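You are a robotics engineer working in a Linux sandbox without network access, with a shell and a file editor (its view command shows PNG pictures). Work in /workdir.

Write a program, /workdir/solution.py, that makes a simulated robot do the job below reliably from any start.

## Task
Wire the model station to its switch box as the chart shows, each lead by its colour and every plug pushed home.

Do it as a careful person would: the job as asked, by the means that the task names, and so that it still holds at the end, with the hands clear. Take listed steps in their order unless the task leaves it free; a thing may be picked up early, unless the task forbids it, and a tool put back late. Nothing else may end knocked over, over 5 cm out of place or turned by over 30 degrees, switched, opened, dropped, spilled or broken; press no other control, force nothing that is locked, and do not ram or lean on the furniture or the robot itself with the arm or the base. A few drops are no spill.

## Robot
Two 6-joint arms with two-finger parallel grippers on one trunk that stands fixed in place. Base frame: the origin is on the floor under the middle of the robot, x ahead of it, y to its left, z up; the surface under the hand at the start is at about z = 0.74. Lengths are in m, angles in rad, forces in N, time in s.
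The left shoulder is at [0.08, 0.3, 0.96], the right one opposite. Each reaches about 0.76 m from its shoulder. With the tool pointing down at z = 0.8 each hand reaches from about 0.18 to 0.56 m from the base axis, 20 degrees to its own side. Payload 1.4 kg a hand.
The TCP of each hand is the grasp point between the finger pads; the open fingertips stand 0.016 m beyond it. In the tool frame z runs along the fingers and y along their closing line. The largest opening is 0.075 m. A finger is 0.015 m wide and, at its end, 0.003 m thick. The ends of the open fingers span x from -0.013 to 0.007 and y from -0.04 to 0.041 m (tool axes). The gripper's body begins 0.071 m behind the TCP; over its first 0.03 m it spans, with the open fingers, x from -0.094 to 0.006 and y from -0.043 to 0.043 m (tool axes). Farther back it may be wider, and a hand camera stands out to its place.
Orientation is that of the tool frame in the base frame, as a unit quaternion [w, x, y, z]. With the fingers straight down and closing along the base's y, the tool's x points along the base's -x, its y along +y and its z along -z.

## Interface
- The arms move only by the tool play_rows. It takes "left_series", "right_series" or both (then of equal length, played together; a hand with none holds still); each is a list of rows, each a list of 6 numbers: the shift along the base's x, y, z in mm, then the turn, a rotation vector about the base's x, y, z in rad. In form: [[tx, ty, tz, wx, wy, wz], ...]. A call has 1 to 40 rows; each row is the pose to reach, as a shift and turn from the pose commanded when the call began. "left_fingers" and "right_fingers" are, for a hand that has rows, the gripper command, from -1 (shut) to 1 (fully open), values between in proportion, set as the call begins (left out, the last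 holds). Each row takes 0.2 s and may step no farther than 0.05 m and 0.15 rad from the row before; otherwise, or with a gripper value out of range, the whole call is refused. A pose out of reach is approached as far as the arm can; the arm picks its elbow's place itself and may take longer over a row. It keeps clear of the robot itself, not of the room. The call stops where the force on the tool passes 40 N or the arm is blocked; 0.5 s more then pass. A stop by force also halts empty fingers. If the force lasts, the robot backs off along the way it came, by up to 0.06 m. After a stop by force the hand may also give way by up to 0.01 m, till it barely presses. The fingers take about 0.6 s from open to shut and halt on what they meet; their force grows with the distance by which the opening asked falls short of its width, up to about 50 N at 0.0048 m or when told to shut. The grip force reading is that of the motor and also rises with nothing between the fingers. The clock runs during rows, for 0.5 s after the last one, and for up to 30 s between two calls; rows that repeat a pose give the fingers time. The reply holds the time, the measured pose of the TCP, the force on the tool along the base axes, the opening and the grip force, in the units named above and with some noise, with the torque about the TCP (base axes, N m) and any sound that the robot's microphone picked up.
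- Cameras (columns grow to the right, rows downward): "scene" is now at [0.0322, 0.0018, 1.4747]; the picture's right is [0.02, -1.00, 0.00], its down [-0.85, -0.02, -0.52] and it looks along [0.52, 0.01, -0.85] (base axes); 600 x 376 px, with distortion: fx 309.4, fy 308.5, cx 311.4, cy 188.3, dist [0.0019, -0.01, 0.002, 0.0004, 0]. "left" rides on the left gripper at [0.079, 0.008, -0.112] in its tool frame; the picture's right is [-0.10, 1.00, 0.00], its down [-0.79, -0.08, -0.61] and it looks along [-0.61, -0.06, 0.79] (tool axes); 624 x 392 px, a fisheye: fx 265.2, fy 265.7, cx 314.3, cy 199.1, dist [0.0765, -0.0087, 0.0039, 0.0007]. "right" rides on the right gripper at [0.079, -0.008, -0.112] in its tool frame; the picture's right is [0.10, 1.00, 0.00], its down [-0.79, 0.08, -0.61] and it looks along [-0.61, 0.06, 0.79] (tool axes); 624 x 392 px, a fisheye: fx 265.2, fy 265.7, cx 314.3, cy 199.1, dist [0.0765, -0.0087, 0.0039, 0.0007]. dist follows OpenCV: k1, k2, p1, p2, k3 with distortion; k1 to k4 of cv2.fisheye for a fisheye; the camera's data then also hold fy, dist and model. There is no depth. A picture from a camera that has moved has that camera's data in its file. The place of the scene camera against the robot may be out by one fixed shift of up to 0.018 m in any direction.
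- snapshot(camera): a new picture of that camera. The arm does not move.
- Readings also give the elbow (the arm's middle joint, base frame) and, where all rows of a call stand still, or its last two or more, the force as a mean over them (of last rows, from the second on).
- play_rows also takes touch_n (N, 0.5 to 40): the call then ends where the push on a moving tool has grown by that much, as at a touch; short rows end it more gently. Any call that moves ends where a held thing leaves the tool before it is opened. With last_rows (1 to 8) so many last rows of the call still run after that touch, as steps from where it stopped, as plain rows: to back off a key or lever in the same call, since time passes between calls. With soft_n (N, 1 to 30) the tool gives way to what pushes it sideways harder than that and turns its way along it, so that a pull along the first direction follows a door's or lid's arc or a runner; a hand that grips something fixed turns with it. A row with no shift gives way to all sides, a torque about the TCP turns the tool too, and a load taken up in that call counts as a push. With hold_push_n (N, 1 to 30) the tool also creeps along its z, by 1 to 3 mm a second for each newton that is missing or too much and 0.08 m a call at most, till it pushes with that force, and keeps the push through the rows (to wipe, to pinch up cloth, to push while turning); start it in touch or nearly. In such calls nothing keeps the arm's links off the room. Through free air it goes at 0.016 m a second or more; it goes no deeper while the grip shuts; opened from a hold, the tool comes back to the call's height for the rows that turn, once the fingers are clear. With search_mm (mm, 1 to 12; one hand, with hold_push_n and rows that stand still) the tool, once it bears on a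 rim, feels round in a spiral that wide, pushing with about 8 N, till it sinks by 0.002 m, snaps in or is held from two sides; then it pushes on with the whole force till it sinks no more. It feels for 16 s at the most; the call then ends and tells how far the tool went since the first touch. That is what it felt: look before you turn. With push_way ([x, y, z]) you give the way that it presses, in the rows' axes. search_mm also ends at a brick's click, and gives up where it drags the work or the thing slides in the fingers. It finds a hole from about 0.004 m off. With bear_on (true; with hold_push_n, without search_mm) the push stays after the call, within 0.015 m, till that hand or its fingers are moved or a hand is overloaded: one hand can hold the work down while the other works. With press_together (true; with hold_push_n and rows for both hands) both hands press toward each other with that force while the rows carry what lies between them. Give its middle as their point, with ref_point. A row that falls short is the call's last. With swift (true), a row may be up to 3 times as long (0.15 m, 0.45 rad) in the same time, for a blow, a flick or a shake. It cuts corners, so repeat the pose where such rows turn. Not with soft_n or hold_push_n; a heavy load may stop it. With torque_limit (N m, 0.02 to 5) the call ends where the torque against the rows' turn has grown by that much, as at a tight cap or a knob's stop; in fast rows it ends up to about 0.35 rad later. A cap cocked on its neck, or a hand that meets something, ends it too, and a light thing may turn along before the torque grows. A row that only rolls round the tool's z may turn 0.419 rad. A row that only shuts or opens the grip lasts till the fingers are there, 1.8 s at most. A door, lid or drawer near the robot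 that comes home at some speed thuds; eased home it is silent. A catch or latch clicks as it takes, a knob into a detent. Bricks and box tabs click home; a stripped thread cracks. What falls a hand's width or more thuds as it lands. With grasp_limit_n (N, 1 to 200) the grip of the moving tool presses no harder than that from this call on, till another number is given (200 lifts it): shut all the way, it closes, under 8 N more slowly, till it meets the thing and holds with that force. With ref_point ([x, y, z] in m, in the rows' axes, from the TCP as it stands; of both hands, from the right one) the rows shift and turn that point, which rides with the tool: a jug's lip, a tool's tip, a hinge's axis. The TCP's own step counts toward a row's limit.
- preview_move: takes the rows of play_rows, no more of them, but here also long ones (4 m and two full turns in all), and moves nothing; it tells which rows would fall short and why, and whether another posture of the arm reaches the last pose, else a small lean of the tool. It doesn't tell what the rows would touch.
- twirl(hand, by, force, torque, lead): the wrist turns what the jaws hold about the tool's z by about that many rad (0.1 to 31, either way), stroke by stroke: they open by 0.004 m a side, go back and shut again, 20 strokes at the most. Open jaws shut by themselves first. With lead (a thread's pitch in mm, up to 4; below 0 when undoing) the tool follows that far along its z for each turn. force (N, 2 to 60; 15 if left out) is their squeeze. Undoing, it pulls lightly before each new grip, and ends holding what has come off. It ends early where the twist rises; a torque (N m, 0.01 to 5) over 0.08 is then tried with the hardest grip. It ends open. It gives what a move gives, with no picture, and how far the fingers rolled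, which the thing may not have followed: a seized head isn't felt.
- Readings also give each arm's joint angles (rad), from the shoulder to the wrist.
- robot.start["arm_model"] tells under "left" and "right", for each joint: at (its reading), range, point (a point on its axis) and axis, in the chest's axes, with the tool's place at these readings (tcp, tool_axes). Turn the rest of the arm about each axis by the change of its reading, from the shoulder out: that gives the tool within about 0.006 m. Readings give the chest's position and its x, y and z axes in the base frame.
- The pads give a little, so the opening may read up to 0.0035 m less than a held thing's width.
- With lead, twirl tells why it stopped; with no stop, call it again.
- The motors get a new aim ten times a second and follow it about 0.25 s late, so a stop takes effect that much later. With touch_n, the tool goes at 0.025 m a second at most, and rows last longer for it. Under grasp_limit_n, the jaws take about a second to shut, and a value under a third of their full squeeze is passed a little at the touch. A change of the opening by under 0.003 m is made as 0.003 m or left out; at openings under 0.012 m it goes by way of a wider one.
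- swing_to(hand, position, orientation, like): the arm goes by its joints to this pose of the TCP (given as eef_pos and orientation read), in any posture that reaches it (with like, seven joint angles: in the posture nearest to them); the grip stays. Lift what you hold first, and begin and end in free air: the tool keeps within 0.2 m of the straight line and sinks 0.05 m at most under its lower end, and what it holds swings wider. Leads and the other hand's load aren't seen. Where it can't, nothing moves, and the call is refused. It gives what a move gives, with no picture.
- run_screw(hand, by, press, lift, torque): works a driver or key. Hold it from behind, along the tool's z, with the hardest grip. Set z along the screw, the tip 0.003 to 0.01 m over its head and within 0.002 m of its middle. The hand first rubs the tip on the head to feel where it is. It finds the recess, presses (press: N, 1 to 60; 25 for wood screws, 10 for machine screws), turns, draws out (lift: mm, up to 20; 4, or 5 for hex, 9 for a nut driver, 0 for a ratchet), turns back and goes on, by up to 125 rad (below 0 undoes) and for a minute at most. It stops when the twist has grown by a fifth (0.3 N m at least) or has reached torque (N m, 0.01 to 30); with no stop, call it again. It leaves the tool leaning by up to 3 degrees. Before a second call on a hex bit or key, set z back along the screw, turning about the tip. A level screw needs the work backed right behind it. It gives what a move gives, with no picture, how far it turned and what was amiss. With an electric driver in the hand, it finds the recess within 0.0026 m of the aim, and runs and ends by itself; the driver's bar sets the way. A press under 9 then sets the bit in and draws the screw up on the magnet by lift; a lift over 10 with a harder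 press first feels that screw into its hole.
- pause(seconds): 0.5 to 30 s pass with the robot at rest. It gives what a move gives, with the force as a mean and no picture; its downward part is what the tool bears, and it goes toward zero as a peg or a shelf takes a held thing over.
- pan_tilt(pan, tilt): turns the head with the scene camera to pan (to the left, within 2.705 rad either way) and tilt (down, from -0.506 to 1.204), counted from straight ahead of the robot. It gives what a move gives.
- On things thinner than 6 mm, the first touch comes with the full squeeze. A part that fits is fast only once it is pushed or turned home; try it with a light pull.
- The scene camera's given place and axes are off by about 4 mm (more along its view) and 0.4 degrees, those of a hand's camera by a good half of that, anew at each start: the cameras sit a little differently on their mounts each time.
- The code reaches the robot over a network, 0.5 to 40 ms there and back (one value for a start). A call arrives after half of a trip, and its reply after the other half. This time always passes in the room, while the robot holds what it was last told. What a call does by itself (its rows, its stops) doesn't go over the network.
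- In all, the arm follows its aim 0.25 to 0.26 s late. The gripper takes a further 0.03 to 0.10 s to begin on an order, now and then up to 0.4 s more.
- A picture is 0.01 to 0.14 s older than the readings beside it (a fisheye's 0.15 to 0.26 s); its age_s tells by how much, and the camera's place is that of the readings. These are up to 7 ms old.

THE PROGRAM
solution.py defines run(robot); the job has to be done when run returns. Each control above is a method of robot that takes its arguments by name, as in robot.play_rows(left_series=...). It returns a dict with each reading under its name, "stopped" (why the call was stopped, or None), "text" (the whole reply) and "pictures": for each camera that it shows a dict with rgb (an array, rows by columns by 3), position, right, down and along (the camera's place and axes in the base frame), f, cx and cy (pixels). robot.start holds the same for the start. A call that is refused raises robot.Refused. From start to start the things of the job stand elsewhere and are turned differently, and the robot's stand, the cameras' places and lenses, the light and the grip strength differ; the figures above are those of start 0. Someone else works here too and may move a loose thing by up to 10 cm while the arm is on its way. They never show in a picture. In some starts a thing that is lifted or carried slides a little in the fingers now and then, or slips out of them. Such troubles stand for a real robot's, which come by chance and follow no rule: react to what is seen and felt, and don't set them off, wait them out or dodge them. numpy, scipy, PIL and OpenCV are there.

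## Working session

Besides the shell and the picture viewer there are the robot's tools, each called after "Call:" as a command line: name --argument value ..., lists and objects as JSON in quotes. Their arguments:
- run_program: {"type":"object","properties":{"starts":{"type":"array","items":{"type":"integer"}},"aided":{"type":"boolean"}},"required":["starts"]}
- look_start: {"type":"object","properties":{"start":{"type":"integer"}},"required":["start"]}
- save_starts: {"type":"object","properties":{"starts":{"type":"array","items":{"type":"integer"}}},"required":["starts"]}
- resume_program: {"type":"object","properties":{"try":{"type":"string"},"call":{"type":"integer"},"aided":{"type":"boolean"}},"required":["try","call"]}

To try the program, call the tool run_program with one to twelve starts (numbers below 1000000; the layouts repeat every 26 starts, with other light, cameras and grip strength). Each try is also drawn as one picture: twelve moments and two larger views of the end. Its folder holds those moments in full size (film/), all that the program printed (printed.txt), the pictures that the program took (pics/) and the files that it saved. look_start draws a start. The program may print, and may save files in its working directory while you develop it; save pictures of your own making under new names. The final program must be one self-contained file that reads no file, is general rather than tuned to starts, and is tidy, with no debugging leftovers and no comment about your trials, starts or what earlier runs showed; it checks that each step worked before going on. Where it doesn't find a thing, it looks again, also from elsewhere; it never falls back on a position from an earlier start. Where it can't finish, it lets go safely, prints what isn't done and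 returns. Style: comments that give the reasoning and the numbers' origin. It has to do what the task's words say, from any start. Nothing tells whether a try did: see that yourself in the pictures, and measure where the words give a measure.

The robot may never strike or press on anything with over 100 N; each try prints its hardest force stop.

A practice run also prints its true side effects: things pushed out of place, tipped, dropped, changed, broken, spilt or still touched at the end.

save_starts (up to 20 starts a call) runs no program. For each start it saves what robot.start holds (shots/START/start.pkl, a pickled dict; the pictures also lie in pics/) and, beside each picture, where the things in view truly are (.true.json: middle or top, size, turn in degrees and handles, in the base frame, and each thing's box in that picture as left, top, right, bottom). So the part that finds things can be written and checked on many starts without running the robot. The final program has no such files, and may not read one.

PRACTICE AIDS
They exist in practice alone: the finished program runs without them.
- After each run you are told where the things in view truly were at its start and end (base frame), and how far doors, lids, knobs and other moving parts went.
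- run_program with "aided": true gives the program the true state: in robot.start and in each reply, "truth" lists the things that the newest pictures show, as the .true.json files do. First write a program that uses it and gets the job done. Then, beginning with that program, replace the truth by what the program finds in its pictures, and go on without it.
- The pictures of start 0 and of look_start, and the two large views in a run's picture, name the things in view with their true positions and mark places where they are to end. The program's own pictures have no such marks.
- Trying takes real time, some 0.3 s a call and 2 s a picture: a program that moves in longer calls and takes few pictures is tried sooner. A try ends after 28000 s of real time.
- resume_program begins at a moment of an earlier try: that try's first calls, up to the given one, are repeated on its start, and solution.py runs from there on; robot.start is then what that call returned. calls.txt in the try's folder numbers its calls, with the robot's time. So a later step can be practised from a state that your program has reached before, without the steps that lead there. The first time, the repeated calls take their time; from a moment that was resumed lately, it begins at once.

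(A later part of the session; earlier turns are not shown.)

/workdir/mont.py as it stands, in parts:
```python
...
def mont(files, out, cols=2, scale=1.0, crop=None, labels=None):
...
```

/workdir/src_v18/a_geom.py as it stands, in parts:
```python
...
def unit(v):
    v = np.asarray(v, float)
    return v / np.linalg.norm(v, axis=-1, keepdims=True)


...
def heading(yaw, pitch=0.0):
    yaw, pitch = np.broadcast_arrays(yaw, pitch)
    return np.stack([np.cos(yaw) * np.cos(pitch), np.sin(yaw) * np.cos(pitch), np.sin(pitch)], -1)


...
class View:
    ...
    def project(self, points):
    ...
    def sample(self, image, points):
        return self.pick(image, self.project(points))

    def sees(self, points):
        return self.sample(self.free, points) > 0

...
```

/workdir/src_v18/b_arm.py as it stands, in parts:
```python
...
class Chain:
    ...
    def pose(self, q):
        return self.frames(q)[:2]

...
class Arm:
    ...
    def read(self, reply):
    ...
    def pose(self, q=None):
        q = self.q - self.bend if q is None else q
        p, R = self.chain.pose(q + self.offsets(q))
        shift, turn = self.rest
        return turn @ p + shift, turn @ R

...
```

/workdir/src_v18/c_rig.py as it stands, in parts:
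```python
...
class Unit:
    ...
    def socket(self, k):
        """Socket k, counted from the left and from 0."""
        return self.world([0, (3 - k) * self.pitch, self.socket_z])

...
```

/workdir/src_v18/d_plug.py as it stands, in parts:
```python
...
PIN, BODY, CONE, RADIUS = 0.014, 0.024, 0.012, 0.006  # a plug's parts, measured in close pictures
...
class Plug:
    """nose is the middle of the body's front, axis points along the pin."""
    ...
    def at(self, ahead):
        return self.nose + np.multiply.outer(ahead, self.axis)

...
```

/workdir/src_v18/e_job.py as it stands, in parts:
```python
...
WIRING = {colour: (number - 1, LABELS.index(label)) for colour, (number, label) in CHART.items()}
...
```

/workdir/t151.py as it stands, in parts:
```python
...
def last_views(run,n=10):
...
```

Call:
run_program --starts '[294,295,296,297,298,299,300,301,302,303,304,305]'

```text
start 294: the program ran to its end; ended at 1354 s after 943 calls; force stops 0; side effects: none; picture: runs/061_start294/film.png
truly, at the start (base frame, m): red lead middle [0.2, 0.232, 0.743]; red plug middle [0.195, 0.14, 0.746], turned -177.0 degrees; red plug middle [0.235, 0.146, 0.746], turned 15.0 degrees; yellow lead middle [0.243, 0.305, 0.743]; yellow plug middle [0.242, 0.213, 0.746], turned 16.0 degrees; yellow plug middle [0.281, 0.221, 0.746], turned 174.0 degrees; green lead middle [0.366, 0.272, 0.743]; green plug middle [0.321, 0.191, 0.746], turned 157.0 degrees; green plug middle [0.36, 0.18, 0.746], turned 157.0 degrees; blue lead middle [0.515, 0.352, 0.743]; blue plug middle [0.496, 0.262, 0.746], turned 5.0 degrees; blue plug middle [0.536, 0.263, 0.746], turned 29.0 degrees; orange lead middle [0.195, -0.408, 0.743]; orange plug middle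 [0.177, -0.318, 0.746], turned 6.0 degrees; orange plug middle [0.217, -0.319, 0.746], turned 6.0 degrees; black lead middle [0.312, -0.468, 0.743]
truly, at the end (base frame, m): red lead middle [0.306, 0.102, 0.763]; red plug middle [0.414, 0.074, 0.798], turned -91.0 degrees; red plug middle [0.309, 0.076, 0.758], turned 89.0 degrees; yellow lead middle [0.291, 0.111, 0.771]; yellow plug middle [0.414, 0.136, 0.798], turned 89.0 degrees; yellow plug middle [0.309, 0.034, 0.758], turned -99.0 degrees; green lead middle [0.298, -0.077, 0.776]; green plug middle [0.309, -0.008, 0.758], turned -94.0 degrees; green plug middle [0.414, -0.112, 0.798], turned 93.0 degrees; blue lead middle [0.289, 0.007, 0.773]; blue plug middle [0.414, 0.012, 0.798], turned 90.0 degrees; blue plug middle [0.309, -0.05, 0.758], turned -88.0 degrees; orange lead middle [0.294, -0.181, 0.775]; orange plug middle [0.414, -0.236, 0.798], turned 90.0 degrees; orange plug middle [0.309, -0.092, 0.758], turned -88.0 degrees; black lead middle [0.314, -0.125, 0.772]
red plug in switch box socket 1: the arm was stopped
All plugs are home.

start 295: the program ran to its end; ended at 1586 s after 1166 calls; force stops 1, the hardest at 40 N; side effects: none; picture: runs/061_start295/film.png
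truly, at the start (base frame, m): red lead middle [0.341, 0.455, 0.743]; red plug middle [0.286, 0.381, 0.746], turned 150.0 degrees; red plug middle [0.322, 0.364, 0.746], turned -18.0 degrees; yellow lead middle [0.278, 0.347, 0.743]; yellow plug middle [0.23, 0.268, 0.746], turned -15.0 degrees; yellow plug middle [0.268, 0.255, 0.746], turned 143.0 degrees; green lead middle [0.447, 0.328, 0.743]; green plug middle [0.408, 0.245, 0.746], turned 161.0 degrees; green plug middle [0.447, 0.236, 0.746], turned 161.0 degrees; blue lead middle [0.644, 0.406, 0.743]; blue plug middle [0.588, 0.332, 0.746], turned -20.0 degrees; blue plug middle [0.625, 0.315, 0.746], turned 4.0 degrees; orange lead middle [0.273, -0.296, 0.743]; orange plug middle [0.265, -0.205, 0.746], turned 0.0 degrees; orange plug middle [0.305, -0.21, 0.746], turned 0.0 degrees; black lead middle [0.363, -0.423, 0.743]
truly, at the end (base frame, m): red lead middle [0.366, 0.13, 0.768]; red plug middle [0.359, 0.126, 0.758], turned 90.0 degrees; red plug middle [0.464, 0.124, 0.798], turned -90.0 degrees; yellow lead middle [0.381, 0.108, 0.787]; yellow plug middle [0.464, 0.186, 0.798], turned 89.0 degrees; yellow plug middle [0.359, 0.084, 0.758], turned 92.0 degrees; green lead middle [0.376, 0.027, 0.779]; green plug middle [0.359, 0.042, 0.758], turned 91.0 degrees; green plug middle [0.464, -0.062, 0.798], turned 90.0 degrees; blue lead middle [0.338, 0.056, 0.768]; blue plug middle [0.359, 0.0, 0.758], turned 91.0 degrees; blue plug middle [0.464, 0.062, 0.798], turned 120.0 degrees; orange lead middle [0.344, -0.131, 0.779]; orange plug middle [0.464, -0.186, 0.798], turned 90.0 degrees; orange plug middle [0.359, -0.042, 0.758], turned -82.0 degrees; black lead middle [0.363, -0.074, 0.771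]
orange plug in station socket CABIN: the arm was stopped
green plug in station socket CLOCK: the pin does not find the hole
green plug in station socket CLOCK: the arm was stopped
All plugs are home.

start 296: the program ran to its end; ended at 1290 s after 929 calls; force stops 0; side effects: none; picture: runs/061_start296/film.png
truly, at the start (base frame, m): red lead middle [0.3, 0.518, 0.743]; red plug middle [0.283, 0.427, 0.746], turned 176.0 degrees; red plug middle [0.323, 0.428, 0.746], turned 8.0 degrees; yellow lead middle [0.457, 0.514, 0.743]; yellow plug middle [0.402, 0.44, 0.746], turned -20.0 degrees; yellow plug middle [0.438, 0.424, 0.746], turned 137.0 degrees; green lead middle [0.533, 0.493, 0.743]; green plug middle [0.488, 0.413, 0.746], turned 156.0 degrees; green plug middle [0.526, 0.402, 0.746], turned 157.0 degrees; blue lead middle [0.686, 0.496, 0.743]; blue plug middle [0.672, 0.405, 0.746], turned 7.0 degrees; blue plug middle [0.711, 0.407, 0.746], turned 32.0 degrees; orange lead middle [0.419, -0.385, 0.743]; orange plug middle [0.397, -0.296, 0.746], turned 3.0 degrees; orange plug middle [0.438, -0.295, 0.746], turned -145.0 degrees; black lead middle [0.437, -0.306, 0.747]
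truly, at the end (base frame, m): red lead middle [0.402, 0.26, 0.778]; red plug middle [0.409, 0.226, 0.758], turned -94.0 degrees; red plug middle [0.514, 0.224, 0.798], turned 92.0 degrees; yellow lead middle [0.388, 0.257, 0.775]; yellow plug middle [0.409, 0.184, 0.758], turned -93.0 degrees; yellow plug middle [0.514, 0.286, 0.798], turned 91.0 degrees; green lead middle [0.426, 0.123, 0.776]; green plug middle [0.409, 0.142, 0.758], turned 93.0 degrees; green plug middle [0.514, 0.038, 0.798], turned 89.0 degrees; blue lead middle [0.391, 0.158, 0.764]; blue plug middle [0.409, 0.1, 0.758], turned 90.0 degrees; blue plug middle [0.514, 0.162, 0.798], turned 93.0 degrees; orange lead middle [0.395, -0.035, 0.765]; orange plug middle [0.409, 0.058, 0.758], turned 86.0 degrees; orange plug middle [0.514, -0.086, 0.798], turned 88.0 degrees; black lead middle [0.428, 0.018, 0.776]
blue plug in switch box socket 4: the fingers do not hold the plug by its body (0.0 m)
All plugs are home.

start 297: the program ran to its end; ended at 1241 s after 888 calls; force stops 0; side effects: none; picture: runs/061_start297/film.png
truly, at the start (base frame, m): red lead middle [0.381, 0.308, 0.743]; red plug middle [0.385, 0.216, 0.746], turned -171.0 degrees; red plug middle [0.424, 0.226, 0.746], turned 21.0 degrees; yellow lead middle [0.416, 0.441, 0.743]; yellow plug middle [0.405, 0.349, 0.746], turned 10.0 degrees; yellow plug middle [0.444, 0.353, 0.746], turned 167.0 degrees; green lead middle [0.504, 0.351, 0.743]; green plug middle [0.477, 0.262, 0.746], turned 169.0 degrees; green plug middle [0.517, 0.26, 0.746], turned 170.0 degrees; blue lead middle [0.626, 0.408, 0.743]; blue plug middle [0.562, 0.341, 0.746], turned -27.0 degrees; blue plug middle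 [0.597, 0.321, 0.746], turned -3.0 degrees; orange lead middle [0.291, -0.408, 0.743]; orange plug middle [0.315, -0.32, 0.746], turned -19.0 degrees; orange plug middle [0.351, -0.338, 0.746], turned -18.0 degrees; black lead middle [0.358, -0.316, 0.743]
truly, at the end (base frame, m): red lead middle [0.402, 0.158, 0.782]; red plug middle [0.409, 0.126, 0.758], turned 93.0 degrees; red plug middle [0.514, 0.124, 0.798], turned 93.0 degrees; yellow lead middle [0.388, 0.154, 0.776]; yellow plug middle [0.409, 0.084, 0.758], turned 92.0 degrees; yellow plug middle [0.514, 0.186, 0.798], turned 94.0 degrees; green lead middle [0.426, 0.023, 0.777]; green plug middle [0.409, 0.042, 0.758], turned 114.0 degrees; green plug middle [0.514, -0.062, 0.798], turned 96.0 degrees; blue lead middle [0.394, 0.063, 0.764]; blue plug middle [0.409, 0.0, 0.758], turned 90.0 degrees; blue plug middle [0.514, 0.062, 0.798], turned 87.0 degrees; orange lead middle [0.394, -0.134, 0.766]; orange plug middle [0.409, -0.042, 0.758], turned -88.0 degrees; orange plug middle [0.514, -0.186, 0.798], turned 79.0 degrees; black lead middle [0.414, -0.074, 0.77]
All plugs are home.

start 298: the program ran to its end; ended at 1465 s after 1103 calls; force stops 1, the hardest at 40 N; side effects: none; picture: runs/061_start298/film.png
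truly, at the start (base frame, m): red lead middle [0.267, 0.261, 0.744]; red plug middle [0.225, 0.177, 0.746], turned 171.0 degrees; red plug middle [0.265, 0.171, 0.746], turned 0.0 degrees; yellow lead middle [0.29, 0.359, 0.743]; yellow plug middle [0.244, 0.279, 0.746], turned -11.0 degrees; yellow plug middle [0.282, 0.267, 0.746], turned 142.0 degrees; green lead middle [0.412, 0.338, 0.743]; green plug middle [0.354, 0.266, 0.746], turned 147.0 degrees; green plug middle [0.39, 0.249, 0.746], turned 148.0 degrees; blue lead middle [0.513, 0.394, 0.743]; blue plug middle [0.538, 0.305, 0.746], turned 32.0 degrees; blue plug middle [0.574, 0.324, 0.746], turned 57.0 degrees; orange lead middle [0.402, -0.313, 0.743]; orange plug middle [0.382, -0.223, 0.746], turned 9.0 degrees; orange plug middle [0.422, -0.223, 0.746], turned 10.0 degrees; black lead middle [0.333, -0.292, 0.743]
truly, at the end (base frame, m): red lead middle [0.354, 0.162, 0.763]; red plug middle [0.359, 0.126, 0.758], turned -92.0 degrees; red plug middle [0.464, 0.124, 0.798], turned 92.0 degrees; yellow lead middle [0.341, 0.16, 0.773]; yellow plug middle [0.464, 0.186, 0.798], turned 89.0 degrees; yellow plug middle [0.359, 0.084, 0.758], turned 92.0 degrees; green lead middle [0.35, -0.028, 0.777]; green plug middle [0.359, 0.042, 0.758], turned 93.0 degrees; green plug middle [0.464, -0.062, 0.798], turned 91.0 degrees; blue lead middle [0.339, 0.052, 0.78]; blue plug middle [0.464, 0.062, 0.798], turned 90.0 degrees; blue plug middle [0.359, 0.0, 0.758], turned 90.0 degrees; orange lead middle [0.344, -0.135, 0.767]; orange plug middle [0.359, -0.042, 0.758], turned -83.0 degrees; orange plug middle [0.464, -0.186, 0.798], turned 88.0 degrees; black lead middle [0.358, -0.07, 0.771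]
All plugs are home.

start 299: the program ran to its end; ended at 1146 s after 829 calls; force stops 1, the hardest at 40 N; side effects: none; picture: runs/061_start299/film.png
truly, at the start (base frame, m): red lead middle [0.356, 0.362, 0.749]; red plug middle [0.299, 0.292, 0.746], turned 146.0 degrees; red plug middle [0.333, 0.272, 0.746], turned 147.0 degrees; yellow lead middle [0.317, 0.452, 0.743]; yellow plug middle [0.354, 0.367, 0.746], turned 39.0 degrees; yellow plug middle [0.386, 0.391, 0.746], turned 137.0 degrees; green lead middle [0.439, 0.461, 0.743]; green plug middle [0.463, 0.372, 0.746], turned -159.0 degrees; green plug middle [0.498, 0.391, 0.746], turned -159.0 degrees; blue lead middle [0.696, 0.478, 0.743]; blue plug middle [0.675, 0.388, 0.746], turned 3.0 degrees; blue plug middle [0.715, 0.387, 0.746], turned 27.0 degrees; orange lead middle [0.27, -0.224, 0.743]; orange plug middle [0.292, -0.135, 0.746], turned -25.0 degrees; orange plug middle [0.328, -0.153, 0.746], turned -22.0 degrees; black lead middle [0.414, -0.303, 0.743]
truly, at the end (base frame, m): red lead middle [0.395, 0.253, 0.764]; red plug middle [0.409, 0.226, 0.758], turned 91.0 degrees; red plug middle [0.514, 0.224, 0.798], turned 94.0 degrees; yellow lead middle [0.389, 0.259, 0.768]; yellow plug middle [0.409, 0.184, 0.758], turned 93.0 degrees; yellow plug middle [0.514, 0.286, 0.798], turned 94.0 degrees; green lead middle [0.424, 0.123, 0.777]; green plug middle [0.409, 0.142, 0.758], turned 92.0 degrees; green plug middle [0.514, 0.038, 0.798], turned -20.0 degrees; blue lead middle [0.391, 0.159, 0.765]; blue plug middle [0.409, 0.1, 0.758], turned 90.0 degrees; blue plug middle [0.514, 0.162, 0.798], turned 93.0 degrees; orange lead middle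 [0.395, -0.035, 0.766]; orange plug middle [0.409, 0.058, 0.758], turned -88.0 degrees; orange plug middle [0.514, -0.086, 0.798], turned 88.0 degrees; black lead middle [0.414, 0.026, 0.77]
All plugs are home.

start 300: the program ran to its end; ended at 1255 s after 910 calls; force stops 0; side effects: none; picture: runs/061_start300/film.png
truly, at the start (base frame, m): red lead middle [0.227, 0.233, 0.743]; red plug middle [0.229, 0.14, 0.746], turned -173.0 degrees; red plug middle [0.268, 0.15, 0.746], turned 19.0 degrees; yellow lead middle [0.318, 0.203, 0.743]; yellow plug middle [0.354, 0.118, 0.746], turned 40.0 degrees; yellow plug middle [0.387, 0.141, 0.746], turned -164.0 degrees; green lead middle [0.481, 0.307, 0.743]; green plug middle [0.443, 0.223, 0.746], turned 162.0 degrees; green plug middle [0.482, 0.215, 0.746], turned 162.0 degrees; blue lead middle [0.606, 0.318, 0.743]; blue plug middle [0.557, 0.24, 0.746], turned -16.0 degrees; blue plug middle [0.594, 0.227, 0.746], turned 8.0 degrees; orange lead middle [0.223, -0.37, 0.743]; orange plug middle [0.228, -0.278, 0.746], turned -11.0 degrees; orange plug middle [0.266, -0.289, 0.746], turned -5.0 degrees; black lead middle [0.473, -0.413, 0.743]
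truly, at the end (base frame, m): red lead middle [0.346, 0.055, 0.766]; red plug middle [0.359, 0.026, 0.758], turned 92.0 degrees; red plug middle [0.464, 0.024, 0.798], turned 97.0 degrees; yellow lead middle [0.34, 0.059, 0.768]; yellow plug middle [0.359, -0.016, 0.758], turned 92.0 degrees; yellow plug middle [0.464, 0.086, 0.798], turned 102.0 degrees; green lead middle [0.376, -0.077, 0.777]; green plug middle [0.359, -0.058, 0.758], turned -176.0 degrees; green plug middle [0.464, -0.162, 0.798], turned 89.0 degrees; blue lead middle [0.34, -0.041, 0.765]; blue plug middle [0.359, -0.1, 0.758], turned -92.0 degrees; blue plug middle [0.464, -0.038, 0.798], turned 92.0 degrees; orange lead middle [0.345, -0.234, 0.779]; orange plug middle [0.464, -0.286, 0.798], turned -89.0 degrees; orange plug middle [0.359, -0.142, 0.758], turned -70.0 degrees; black lead middle [0.374, -0.173, 0.779]
All plugs are home.

start 301: the program ran to its end; ended at 1297 s after 956 calls; force stops 4, the hardest at 40 N; side effects: none; picture: runs/061_start301/film.png
truly, at the start (base frame, m): red lead middle [0.265, 0.202, 0.743]; red plug middle [0.239, 0.113, 0.746], turned 170.0 degrees; red plug middle [0.279, 0.111, 0.746], turned 2.0 degrees; yellow lead middle [0.277, 0.267, 0.744]; yellow plug middle [0.314, 0.183, 0.746], turned 37.0 degrees; yellow plug middle [0.347, 0.207, 0.746], turned 37.0 degrees; green lead middle [0.393, 0.275, 0.743]; green plug middle [0.404, 0.184, 0.746], turned -168.0 degrees; green plug middle [0.442, 0.197, 0.746], turned -167.0 degrees; blue lead middle [0.466, 0.356, 0.743]; blue plug middle [0.503, 0.272, 0.746], turned 40.0 degrees; blue plug middle [0.535, 0.295, 0.746], turned 65.0 degrees; orange lead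 middle [0.229, -0.328, 0.743]; orange plug middle [0.251, -0.239, 0.746], turned -21.0 degrees; orange plug middle [0.287, -0.257, 0.746], turned -17.0 degrees; black lead middle [0.348, -0.454, 0.743]
truly, at the end (base frame, m): red lead middle [0.346, 0.106, 0.769]; red plug middle [0.359, 0.076, 0.758], turned 106.0 degrees; red plug middle [0.464, 0.074, 0.798], turned 97.0 degrees; yellow lead middle [0.338, 0.107, 0.771]; yellow plug middle [0.359, 0.034, 0.758], turned -92.0 degrees; yellow plug middle [0.464, 0.136, 0.798], turned 95.0 degrees; green lead middle [0.376, -0.027, 0.777]; green plug middle [0.359, -0.008, 0.758], turned -105.0 degrees; green plug middle [0.464, -0.112, 0.798], turned -101.0 degrees; blue lead middle [0.344, 0.013, 0.769]; blue plug middle [0.464, 0.012, 0.798], turned 90.0 degrees; blue plug middle [0.359, -0.05, 0.758], turned -94.0 degrees; orange lead middle [0.344, -0.181, 0.769]; orange plug middle [0.463, -0.236, 0.798], turned -89.0 degrees; orange plug middle [0.359, -0.092, 0.758], turned -81.0 degrees; black lead middle [0.363, -0.124, 0.77]
All plugs are home.

start 302: the program ran to its end; ended at 1368 s after 937 calls; force stops 0; side effects: none; picture: runs/061_start302/film.png
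truly, at the start (base frame, m): red lead middle [0.195, 0.453, 0.743]; red plug middle [0.192, 0.361, 0.746], turned -175.0 degrees; red plug middle [0.232, 0.368, 0.746], turned 17.0 degrees; yellow lead middle [0.28, 0.39, 0.743]; yellow plug middle [0.297, 0.3, 0.746], turned 27.0 degrees; yellow plug middle [0.333, 0.315, 0.746], turned -176.0 degrees; green lead middle [0.4, 0.435, 0.743]; green plug middle [0.375, 0.347, 0.746], turned 170.0 degrees; green plug middle [0.415, 0.344, 0.746], turned 170.0 degrees; blue lead middle [0.528, 0.468, 0.743]; blue plug middle [0.545, 0.378, 0.746], turned 27.0 degrees; blue plug middle [0.581, 0.393, 0.746], turned 51.0 degrees; orange lead middle [0.226, -0.243, 0.743]; orange plug middle [0.203, -0.154, 0.746], turned 10.0 degrees; orange plug middle [0.243, -0.153, 0.746], turned 10.0 degrees; black lead middle [0.313, -0.382, 0.743]
truly, at the end (base frame, m): red lead middle [0.305, 0.212, 0.762]; red plug middle [0.414, 0.174, 0.798], turned -90.0 degrees; red plug middle [0.309, 0.176, 0.758], turned -91.0 degrees; yellow lead middle [0.32, 0.164, 0.791]; yellow plug middle [0.309, 0.134, 0.758], turned 95.0 degrees; yellow plug middle [0.414, 0.236, 0.798], turned -97.0 degrees; green lead middle [0.322, 0.071, 0.784]; green plug middle [0.309, 0.092, 0.758], turned 94.0 degrees; green plug middle [0.414, -0.012, 0.798], turned 102.0 degrees; blue lead middle [0.289, 0.105, 0.768]; blue plug middle [0.414, 0.112, 0.798], turned 90.0 degrees; blue plug middle [0.309, 0.05, 0.758], turned 95.0 degrees; orange lead middle [0.301, -0.063, 0.773]; orange plug middle [0.414, -0.136, 0.798], turned 90.0 degrees; orange plug middle [0.309, 0.008, 0.758], turned 67.0 degrees; black lead middle [0.315, -0.026, 0.772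]
blue plug in switch box socket 4: the fingers do not hold the plug by its body (0.0 m)
blue plug in switch box socket 4: the fingers do not hold the plug by its body (0.0 m)
All plugs are home.

start 303: the program ran to its end; ended at 1164 s after 832 calls; force stops 0; side effects: none; picture: runs/061_start303/film.png
truly, at the start (base frame, m): red lead middle [0.322, 0.331, 0.743]; red plug middle [0.315, 0.239, 0.746], turned -179.0 degrees; red plug middle [0.355, 0.245, 0.746], turned 12.0 degrees; yellow lead middle [0.337, 0.21, 0.745]; yellow plug middle [0.282, 0.133, 0.746], turned -14.0 degrees; yellow plug middle [0.321, 0.123, 0.746], turned -14.0 degrees; green lead middle [0.423, 0.286, 0.743]; green plug middle [0.399, 0.197, 0.746], turned 171.0 degrees; green plug middle [0.439, 0.195, 0.746], turned 171.0 degrees; blue lead middle [0.619, 0.366, 0.743]; blue plug middle [0.63, 0.274, 0.746], turned 23.0 degrees; blue plug middle [0.668, 0.287, 0.746], turned 47.0 degrees; orange lead middle [0.35, -0.421, 0.744]; orange plug middle [0.286, -0.354, 0.746], turned 33.0 degrees; orange plug middle [0.321, -0.334, 0.746], turned 31.0 degrees; black lead middle [0.4, -0.395, 0.743]
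truly, at the end (base frame, m): red lead middle [0.398, 0.109, 0.766]; red plug middle [0.409, 0.076, 0.758], turned 91.0 degrees; red plug middle [0.514, 0.074, 0.798], turned -92.0 degrees; yellow lead middle [0.392, 0.114, 0.766]; yellow plug middle [0.409, 0.034, 0.758], turned 91.0 degrees; yellow plug middle [0.514, 0.136, 0.798], turned -91.0 degrees; green lead middle [0.418, -0.031, 0.786]; green plug middle [0.409, -0.008, 0.758], turned 111.0 degrees; green plug middle [0.514, -0.112, 0.798], turned 88.0 degrees; blue lead middle [0.391, 0.009, 0.764]; blue plug middle [0.409, -0.05, 0.758], turned 54.0 degrees; blue plug middle [0.514, 0.012, 0.798], turned -103.0 degrees; orange lead middle [0.395, -0.185, 0.765]; orange plug middle [0.409, -0.092, 0.758], turned -89.0 degrees; orange plug middle [0.514, -0.236, 0.798], turned 83.0 degrees; black lead middle [0.414, -0.125, 0.771]
All plugs are home.

start 304: the program ran to its end; ended at 1238 s after 904 calls; force stops 0; side effects: none; picture: runs/061_start304/film.png
truly, at the start (base frame, m): red lead middle [0.296, 0.158, 0.743]; red plug middle [0.269, 0.069, 0.746], turned 169.0 degrees; red plug middle [0.309, 0.066, 0.746], turned 1.0 degrees; yellow lead middle [0.374, 0.224, 0.743]; yellow plug middle [0.348, 0.135, 0.746], turned 0.0 degrees; yellow plug middle [0.387, 0.132, 0.746], turned 157.0 degrees; green lead middle [0.496, 0.159, 0.743]; green plug middle [0.43, 0.096, 0.746], turned 139.0 degrees; green plug middle [0.463, 0.073, 0.746], turned 140.0 degrees; blue lead middle [0.643, 0.215, 0.743]; blue plug middle [0.629, 0.124, 0.746], turned 7.0 degrees; blue plug middle [0.669, 0.127, 0.746], turned 32.0 degrees; orange lead middle [0.317, -0.465, 0.743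]; orange plug middle [0.294, -0.376, 0.746], turned 10.0 degrees; orange plug middle [0.334, -0.374, 0.746], turned 12.0 degrees; black lead middle [0.332, -0.53, 0.744]
truly, at the end (base frame, m): red lead middle [0.351, 0.008, 0.786]; red plug middle [0.359, -0.024, 0.758], turned 106.0 degrees; red plug middle [0.464, -0.026, 0.798], turned 94.0 degrees; yellow lead middle [0.339, 0.006, 0.784]; yellow plug middle [0.359, -0.066, 0.758], turned 126.0 degrees; yellow plug middle [0.464, 0.036, 0.798], turned 93.0 degrees; green lead middle [0.365, -0.133, 0.792]; green plug middle [0.359, -0.108, 0.758], turned 91.0 degrees; green plug middle [0.464, -0.212, 0.798], turned -93.0 degrees; blue lead middle [0.343, -0.088, 0.766]; blue plug middle [0.359, -0.15, 0.758], turned 90.0 degrees; blue plug middle [0.464, -0.088, 0.798], turned -87.0 degrees; orange lead middle [0.345, -0.285, 0.766]; orange plug middle [0.359, -0.192, 0.758], turned -89.0 degrees; orange plug middle [0.464, -0.336, 0.798], turned 92.0 degrees; black lead middle [0.363, -0.225, 0.771]
green plug in station socket CLOCK: the plug is not where it was
green plug in station socket CLOCK: the fingers do not hold the plug by its body (0.0 m)
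All plugs are home.

start 305: the program ran to its end; ended at 1547 s after 1061 calls; force stops 2, the hardest at 40 N; side effects: none; picture: runs/061_start305/film.png
truly, at the start (base frame, m): red lead middle [0.243, 0.25, 0.743]; red plug middle [0.195, 0.171, 0.746], turned 155.0 degrees; red plug middle [0.233, 0.158, 0.746], turned -13.0 degrees; yellow lead middle [0.36, 0.377, 0.743]; yellow plug middle [0.306, 0.302, 0.746], turned -10.0 degrees; yellow plug middle [0.343, 0.286, 0.746], turned 166.0 degrees; green lead middle [0.335, 0.288, 0.743]; green plug middle [0.286, 0.21, 0.746], turned 148.0 degrees; green plug middle [0.323, 0.196, 0.746], turned 103.0 degrees; blue lead middle [0.448, 0.36, 0.743]; blue plug middle [0.441, 0.268, 0.746], turned 12.0 degrees; blue plug middle [0.48, 0.273, 0.746], turned 36.0 degrees; orange lead middle [0.26, -0.505, 0.743]; orange plug middle [0.236, -0.416, 0.746], turned 10.0 degrees; orange plug middle [0.276, -0.414, 0.746], turned 10.0 degrees; black lead middle [0.362, -0.427, 0.743]
truly, at the end (base frame, m): red lead middle [0.3, 0.111, 0.764]; red plug middle [0.309, 0.076, 0.758], turned 168.0 degrees; red plug middle [0.414, 0.074, 0.798], turned -115.0 degrees; yellow lead middle [0.29, 0.11, 0.764]; yellow plug middle [0.309, 0.034, 0.758], turned -96.0 degrees; yellow plug middle [0.414, 0.136, 0.798], turned -118.0 degrees; green lead middle [0.298, -0.063, 0.763]; green plug middle [0.309, -0.008, 0.758], turned 91.0 degrees; green plug middle [0.414, -0.112, 0.798], turned 91.0 degrees; blue lead middle [0.294, 0.013, 0.765]; blue plug middle [0.309, -0.05, 0.758], turned -90.0 degrees; blue plug middle [0.414, 0.012, 0.798], turned 91.0 degrees; orange lead middle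 [0.301, -0.164, 0.777]; orange plug middle [0.414, -0.236, 0.798], turned 90.0 degrees; orange plug middle [0.309, -0.092, 0.758], turned 88.0 degrees; black lead middle [0.316, -0.127, 0.772]
black plug in switch box socket 6: the arm was stopped
orange plug in switch box socket 5: the arm was stopped
All plugs are home.
```

Call:
save_starts --starts '[294,295,296,297,298,299,300,301,302,303,304,305]'

```text
shots/294: start.pkl, pics/000_scene.true.json, pics/000_right.true.json, pics/000_left.true.json
shots/295: start.pkl, pics/000_scene.true.json, pics/000_right.true.json, pics/000_left.true.json
shots/296: start.pkl, pics/000_scene.true.json, pics/000_right.true.json, pics/000_left.true.json
shots/297: start.pkl, pics/000_scene.true.json, pics/000_right.true.json, pics/000_left.true.json
shots/298: start.pkl, pics/000_scene.true.json, pics/000_right.true.json, pics/000_left.true.json
shots/299: start.pkl, pics/000_scene.true.json, pics/000_right.true.json, pics/000_left.true.json
shots/300: start.pkl, pics/000_scene.true.json, pics/000_right.true.json, pics/000_left.true.json
shots/301: start.pkl, pics/000_scene.true.json, pics/000_right.true.json, pics/000_left.true.json
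shots/302: start.pkl, pics/000_scene.true.json, pics/000_right.true.json, pics/000_left.true.json
shots/303: start.pkl, pics/000_scene.true.json, pics/000_right.true.json, pics/000_left.true.json
shots/304: start.pkl, pics/000_scene.true.json, pics/000_right.true.json, pics/000_left.true.json
shots/305: start.pkl, pics/000_scene.true.json, pics/000_right.true.json, pics/000_left.true.json
```

```bash
cd /workdir && cat t151.py && ls runs | grep -E "^06" && cmp solution.py final_v18.py && echo same
```

```text
# black/purple plugs at the end, rectified side-on; cyan ticks = face and rear of the body when home
from fr import *
import re
def last_views(run,n=10):
    st=pickle.load(open(f'shots/{run.split("start")[1]}/start.pkl','rb'))
    class R_: start=st
    arms=[Arm(R_,'left'),Arm(R_,'right')]; rig=Rig(arms); mount={}
    for a in arms:
        v=View(st['pictures'][a.side]); p,R=a.chain.pose(a.q); mount[a.side]=(R.T@(v.p-p),R.T@v.R)
    t,f=snaps(run); good={'left':0,'right':0}; learned=False; out=[]
    for k,x in enumerate(f):
        if learned and k<len(f)-n: continue
        d=json.load(open(x[:-3]+'json')); d['rgb']=cv2.imread(x)[...,::-1]; v=View(d); side=x.split('_')[-1][:-4]
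        if side=='scene': rig.set(rig.locate(v)[0]); continue
        a=arms[side=='right']; mp,mR=mount[side]; R=v.R@mR.T; q=a.chain.solve(v.p-R@mp,R)
        if q is None or learned and v.p[2]<0.9: continue
        a.q=q; a.gap=0.075 if learned else 0.028; a.place(v)
        for fg in a.fingers(): v.cover(fg,2)
        v.free[int(.74*392):,125:499]=0
        ok=(rig.track(a,v) if good[side] else rig.lock(a,v,17 if k<8 else 12))
        if learned and ok: out.append(v)
        if ok and not learned:
            good[side]+=1; rig.gather(v)
            if good['right']==6: rig.learn(); learned=True
    return rig,out
ims=[];labs=[]
for d in sorted(glob.glob(f'runs/{sys.argv[1]}_start*')):
    run=d.split('/')[1]; rig,vs=last_views(run); row=[]
    for c,e in (('black',0),('purple',0),('black',1),('purple',1)):
        o=rig.station if e else rig.box; h=Plug(o.socket(WIRING[c][e]),heading(o.pose[2]))
        ok=[v for v in vs if v.sees(h.at(np.linspace(-.04,.004,8))).all()] or vs
        v=max(ok,key=lambda v:np.linalg.norm(v.project(h.nose)-v.project(h.at(-BODY))))
        s=unit(np.cross(v.p-h.middle,h.axis))
        P=h.at(np.arange(0.012,-0.045,-0.0003))[:,None]+np.arange(0.018,-0.018,-0.0003)[:,None]*s
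        im=np.ascontiguousarray((255*(v.sample(v.rgb.astype(np.float32),P)[...,::-1]/255).clip(0,1)**.65).astype(np.uint8))
        for x in (0,-BODY):
            r=int(round((0.012-x)/0.0003)); im[r,:34]=im[r,-34:]=(255,255,0)
        row.append(im)
    ims.append(np.hstack(row)); labs.append(run[9:])
mont(ims,'v/a.png',3,1,labels=labs)
061_start294
061_start295
061_start296
061_start297
061_start298
061_start299
061_start300
061_start301
061_start302
061_start303
061_start304
061_start305
same
```

```bash
cd /workdir && timeout 560 python t151.py 061 && ls -la v/a.png
```

```text
-rw-r--r-- 1 agent agent 1302411 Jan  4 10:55 v/a.png
```

View /workdir/v/a.png

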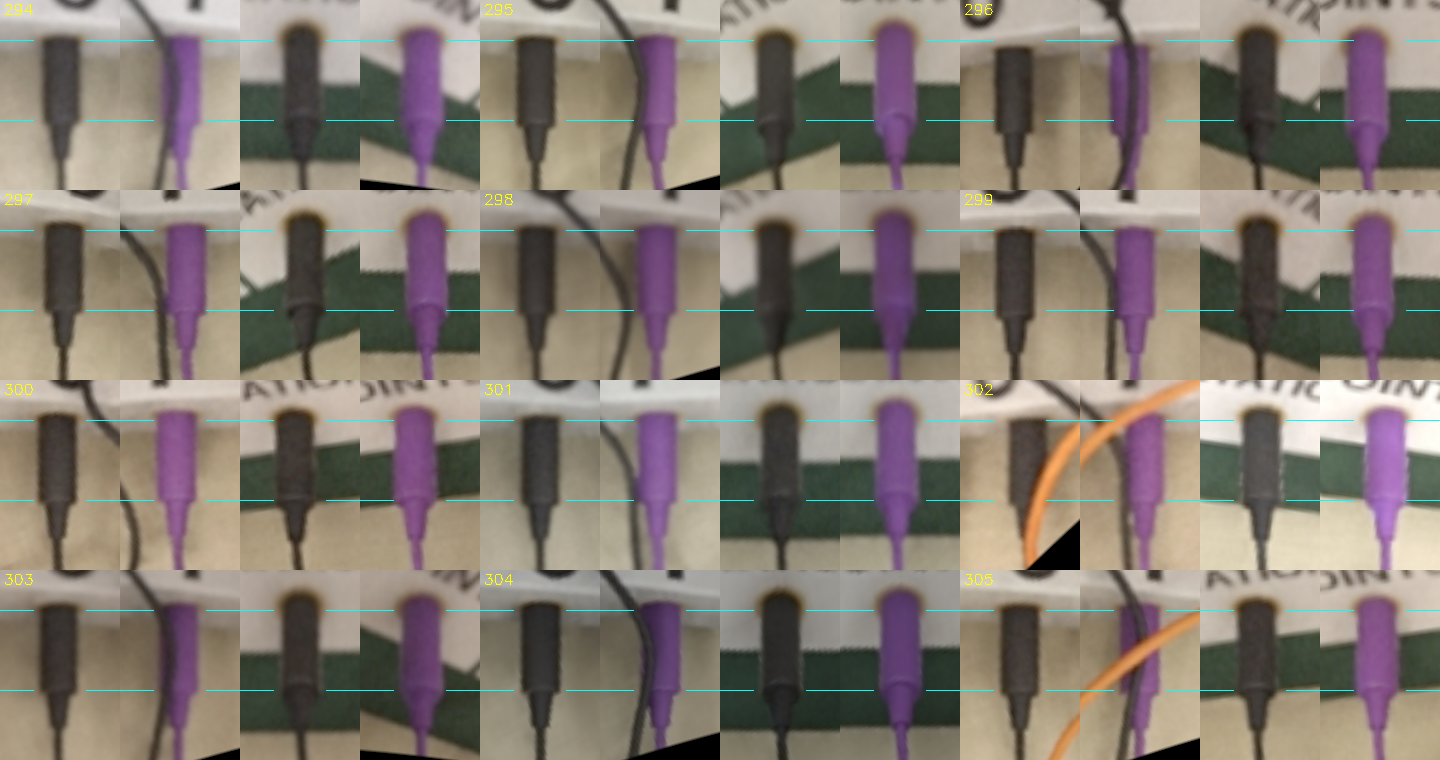

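```bash
cd /workdir && cat > t170.py <<'EOF'
# several end views of chosen plugs
import sys
src=open('t151.py').read().split('ims=[];labs=[]')[0]
exec(src)
ims=[];labs=[]
for run,items in (('061_start296',(('orange',0),('black',0),('purple',0))),('061_start301',(('orange',1),('green',1))),('061_start297',(('orange',1),))):
    rig,vs=last_views(run,14)
    for c,e in items:
        o=rig.station if e else rig.box; h=Plug(o.socket(WIRING[c][e]),heading(o.pose[2]))
        ok=[v for v in vs if v.sees(h.at(np.linspace(-.03,.004,8))).all()] or vs
        ok=sorted(ok,key=lambda v:-np.linalg.norm(v.project(h.nose)-v.project(h.at(-BODY))))[:3]
        row=[]
        for v in (ok*3)[:3]:
            s=unit(np.cross(v.p-h.middle,h.axis))
            P=h.at(np.arange(0.014,-0.04,-0.0002))[:,None]+np.arange(0.022,-0.022,-0.0002)[:,None]*s
            row.append(np.ascontiguousarray((255*(v.sample(v.rgb.astype(np.float32),P)[...,::-1]/255).clip(0,1)**.65).astype(np.uint8)))
        ims.append(np.hstack(row)); labs.append(f'{run[9:]} {c} {"station" if e else "box"}')
mont(ims,'v/b.png',2,1,labels=labs)
EOF
timeout 500 python t170.py; ls runs/061_start301; for r in 296 301; do grep -c -i -E "snap|click" runs/061_start$r/calls.txt; done
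```

```text
calls.txt
film
film.png
pics
printed.txt
solution.py
117
132
```

View /workdir/v/b.png

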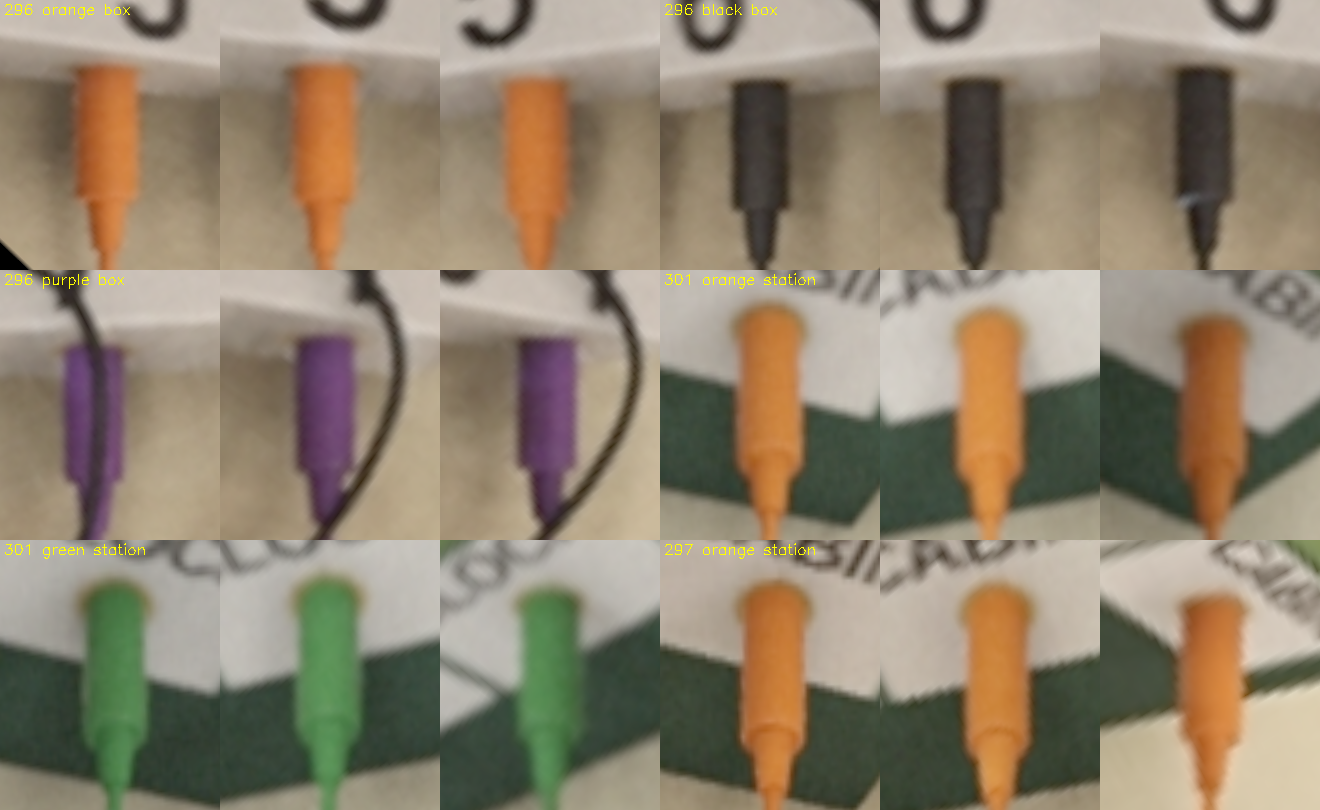

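```bash
cd /workdir && grep -i -v snapshot runs/061_start296/calls.txt | grep -i -c -E "heard|click|snap"; tail -3 runs/061_start296/calls.txt | cut -c1-250; grep -n -i -E "snap" solution.py | grep -v snapshot | head -40; echo; for d in runs/059_start* runs/061_start*; do echo "$d: $(grep -v 'All plugs' $d/printed.txt | tr '\n' ';' | cut -c1-420)"; done
```

```text
0
927 1287.0 s play_rows
928 1287.0 s snapshot
929 1290.0 s play_rows
7:   hole and pushed until it snaps. Plugs that are in the way or lie badly are first laid elsewhere.
1045:HOME = 0.0027  # a plug that has not snapped stands out by 3 mm or more; pictures tell it to about 1 mm
1179:        self.snapped = set()  # those among them where a snap was heard
1854:        """Pushes ever harder until the plug snaps, then once more. Returns the force at which it did, or None.
1856:        A straight plug snaps at about 11 N. What it takes beyond that is the friction of a pin that is askew by a
1857:        degree or two. Rocking takes it away, also over the last millimetre after the snap.
1863:            if "snap" in arm.sounds:
1864:                self.snapped.add(place)
1868:        snapped, arm.sounds = "snap" in arm.sounds, ""
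1869:        return force if snapped else None
1889:        short, for the snap comes up to 2 mm before the end: both call for a new grip and a second push.
1900:            if place in self.snapped:  # one that has stayed home does not snap a second time
1905:            if "snap" in arm.sounds:  # it can come in the very call that is stopped
1906:                self.snapped.add(place)
2041:        # A push that was cut short after the snap may lack a millimetre that no picture shows, so it is repeated once.
2042:        pushed = place in self.snapped and (place not in self.unsure or self.checks[place] > 1)
2054:            if socket and (outs or place in self.snapped):
2057:            for places in (self.seated, self.snapped, self.unsure):

runs/059_start280: blue plug in switch box socket 4: the fingers do not hold the plug by its body (0.0044 m);blue plug in switch box socket 4: the fingers do not hold the plug by its body (0.0 m);blue plug in switch box socket 4: the fingers do not hold the plug by its body (0.0 m);blue plug in switch box socket 4: the fingers do not hold the plug by its body (0.004 m);blue plug in switch box socket 4: the plug has slid in the fingers;
runs/059_start286: blue plug in switch box socket 4: the fingers do not hold the plug by its body (0.0 m);
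runs/059_start287: 
runs/059_start288: 
runs/059_start289: purple plug in switch box socket 7: the arm was stopped;orange plug in station socket CABIN: the arm was stopped;
runs/059_start290: 
runs/059_start291: purple plug in switch box socket 7: the plug lies out of this grip's reach;purple plug in switch box socket 7: the plug has slid in the fingers;black plug in switch box socket 6: the pin does not find the hole;black plug in switch box socket 6: the socket is out of this grip's reach;black plug in station socket STATION: the pin does not find the hole;
runs/059_start292: 
runs/059_start293: blue plug in switch box socket 4: out of reach;
runs/059_start306: blue plug in switch box socket 4: the fingers do not hold the plug by its body (0.0052 m);blue plug in switch box socket 4: the plug has slid in the fingers;
runs/059_start314: 
runs/059_start332: blue plug in switch box socket 4: the plug does not meet the face where it should;
runs/061_start294: red plug in switch box socket 1: the arm was stopped;
runs/061_start295: orange plug in station socket CABIN: the arm was stopped;green plug in station socket CLOCK: the pin does not find the hole;green plug in station socket CLOCK: the arm was stopped;
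runs/061_start296: blue plug in switch box socket 4: the fingers do not hold the plug by its body (0.0 m);
runs/061_start297: 
runs/061_start298: 
runs/061_start299: 
runs/061_start300: 
runs/061_start301: 
runs/061_start302: blue plug in switch box socket 4: the fingers do not hold the plug by its body (0.0 m);blue plug in switch box socket 4: the fingers do not hold the plug by its body (0.0 m);
runs/061_start303: 
runs/061_start304: green plug in station socket CLOCK: the plug is not where it was;green plug in station socket CLOCK: the fingers do not hold the plug by its body (0.0 m);
runs/061_start305: black plug in switch box socket 6: the arm was stopped;orange plug in switch box socket 5: the arm was stopped;
```

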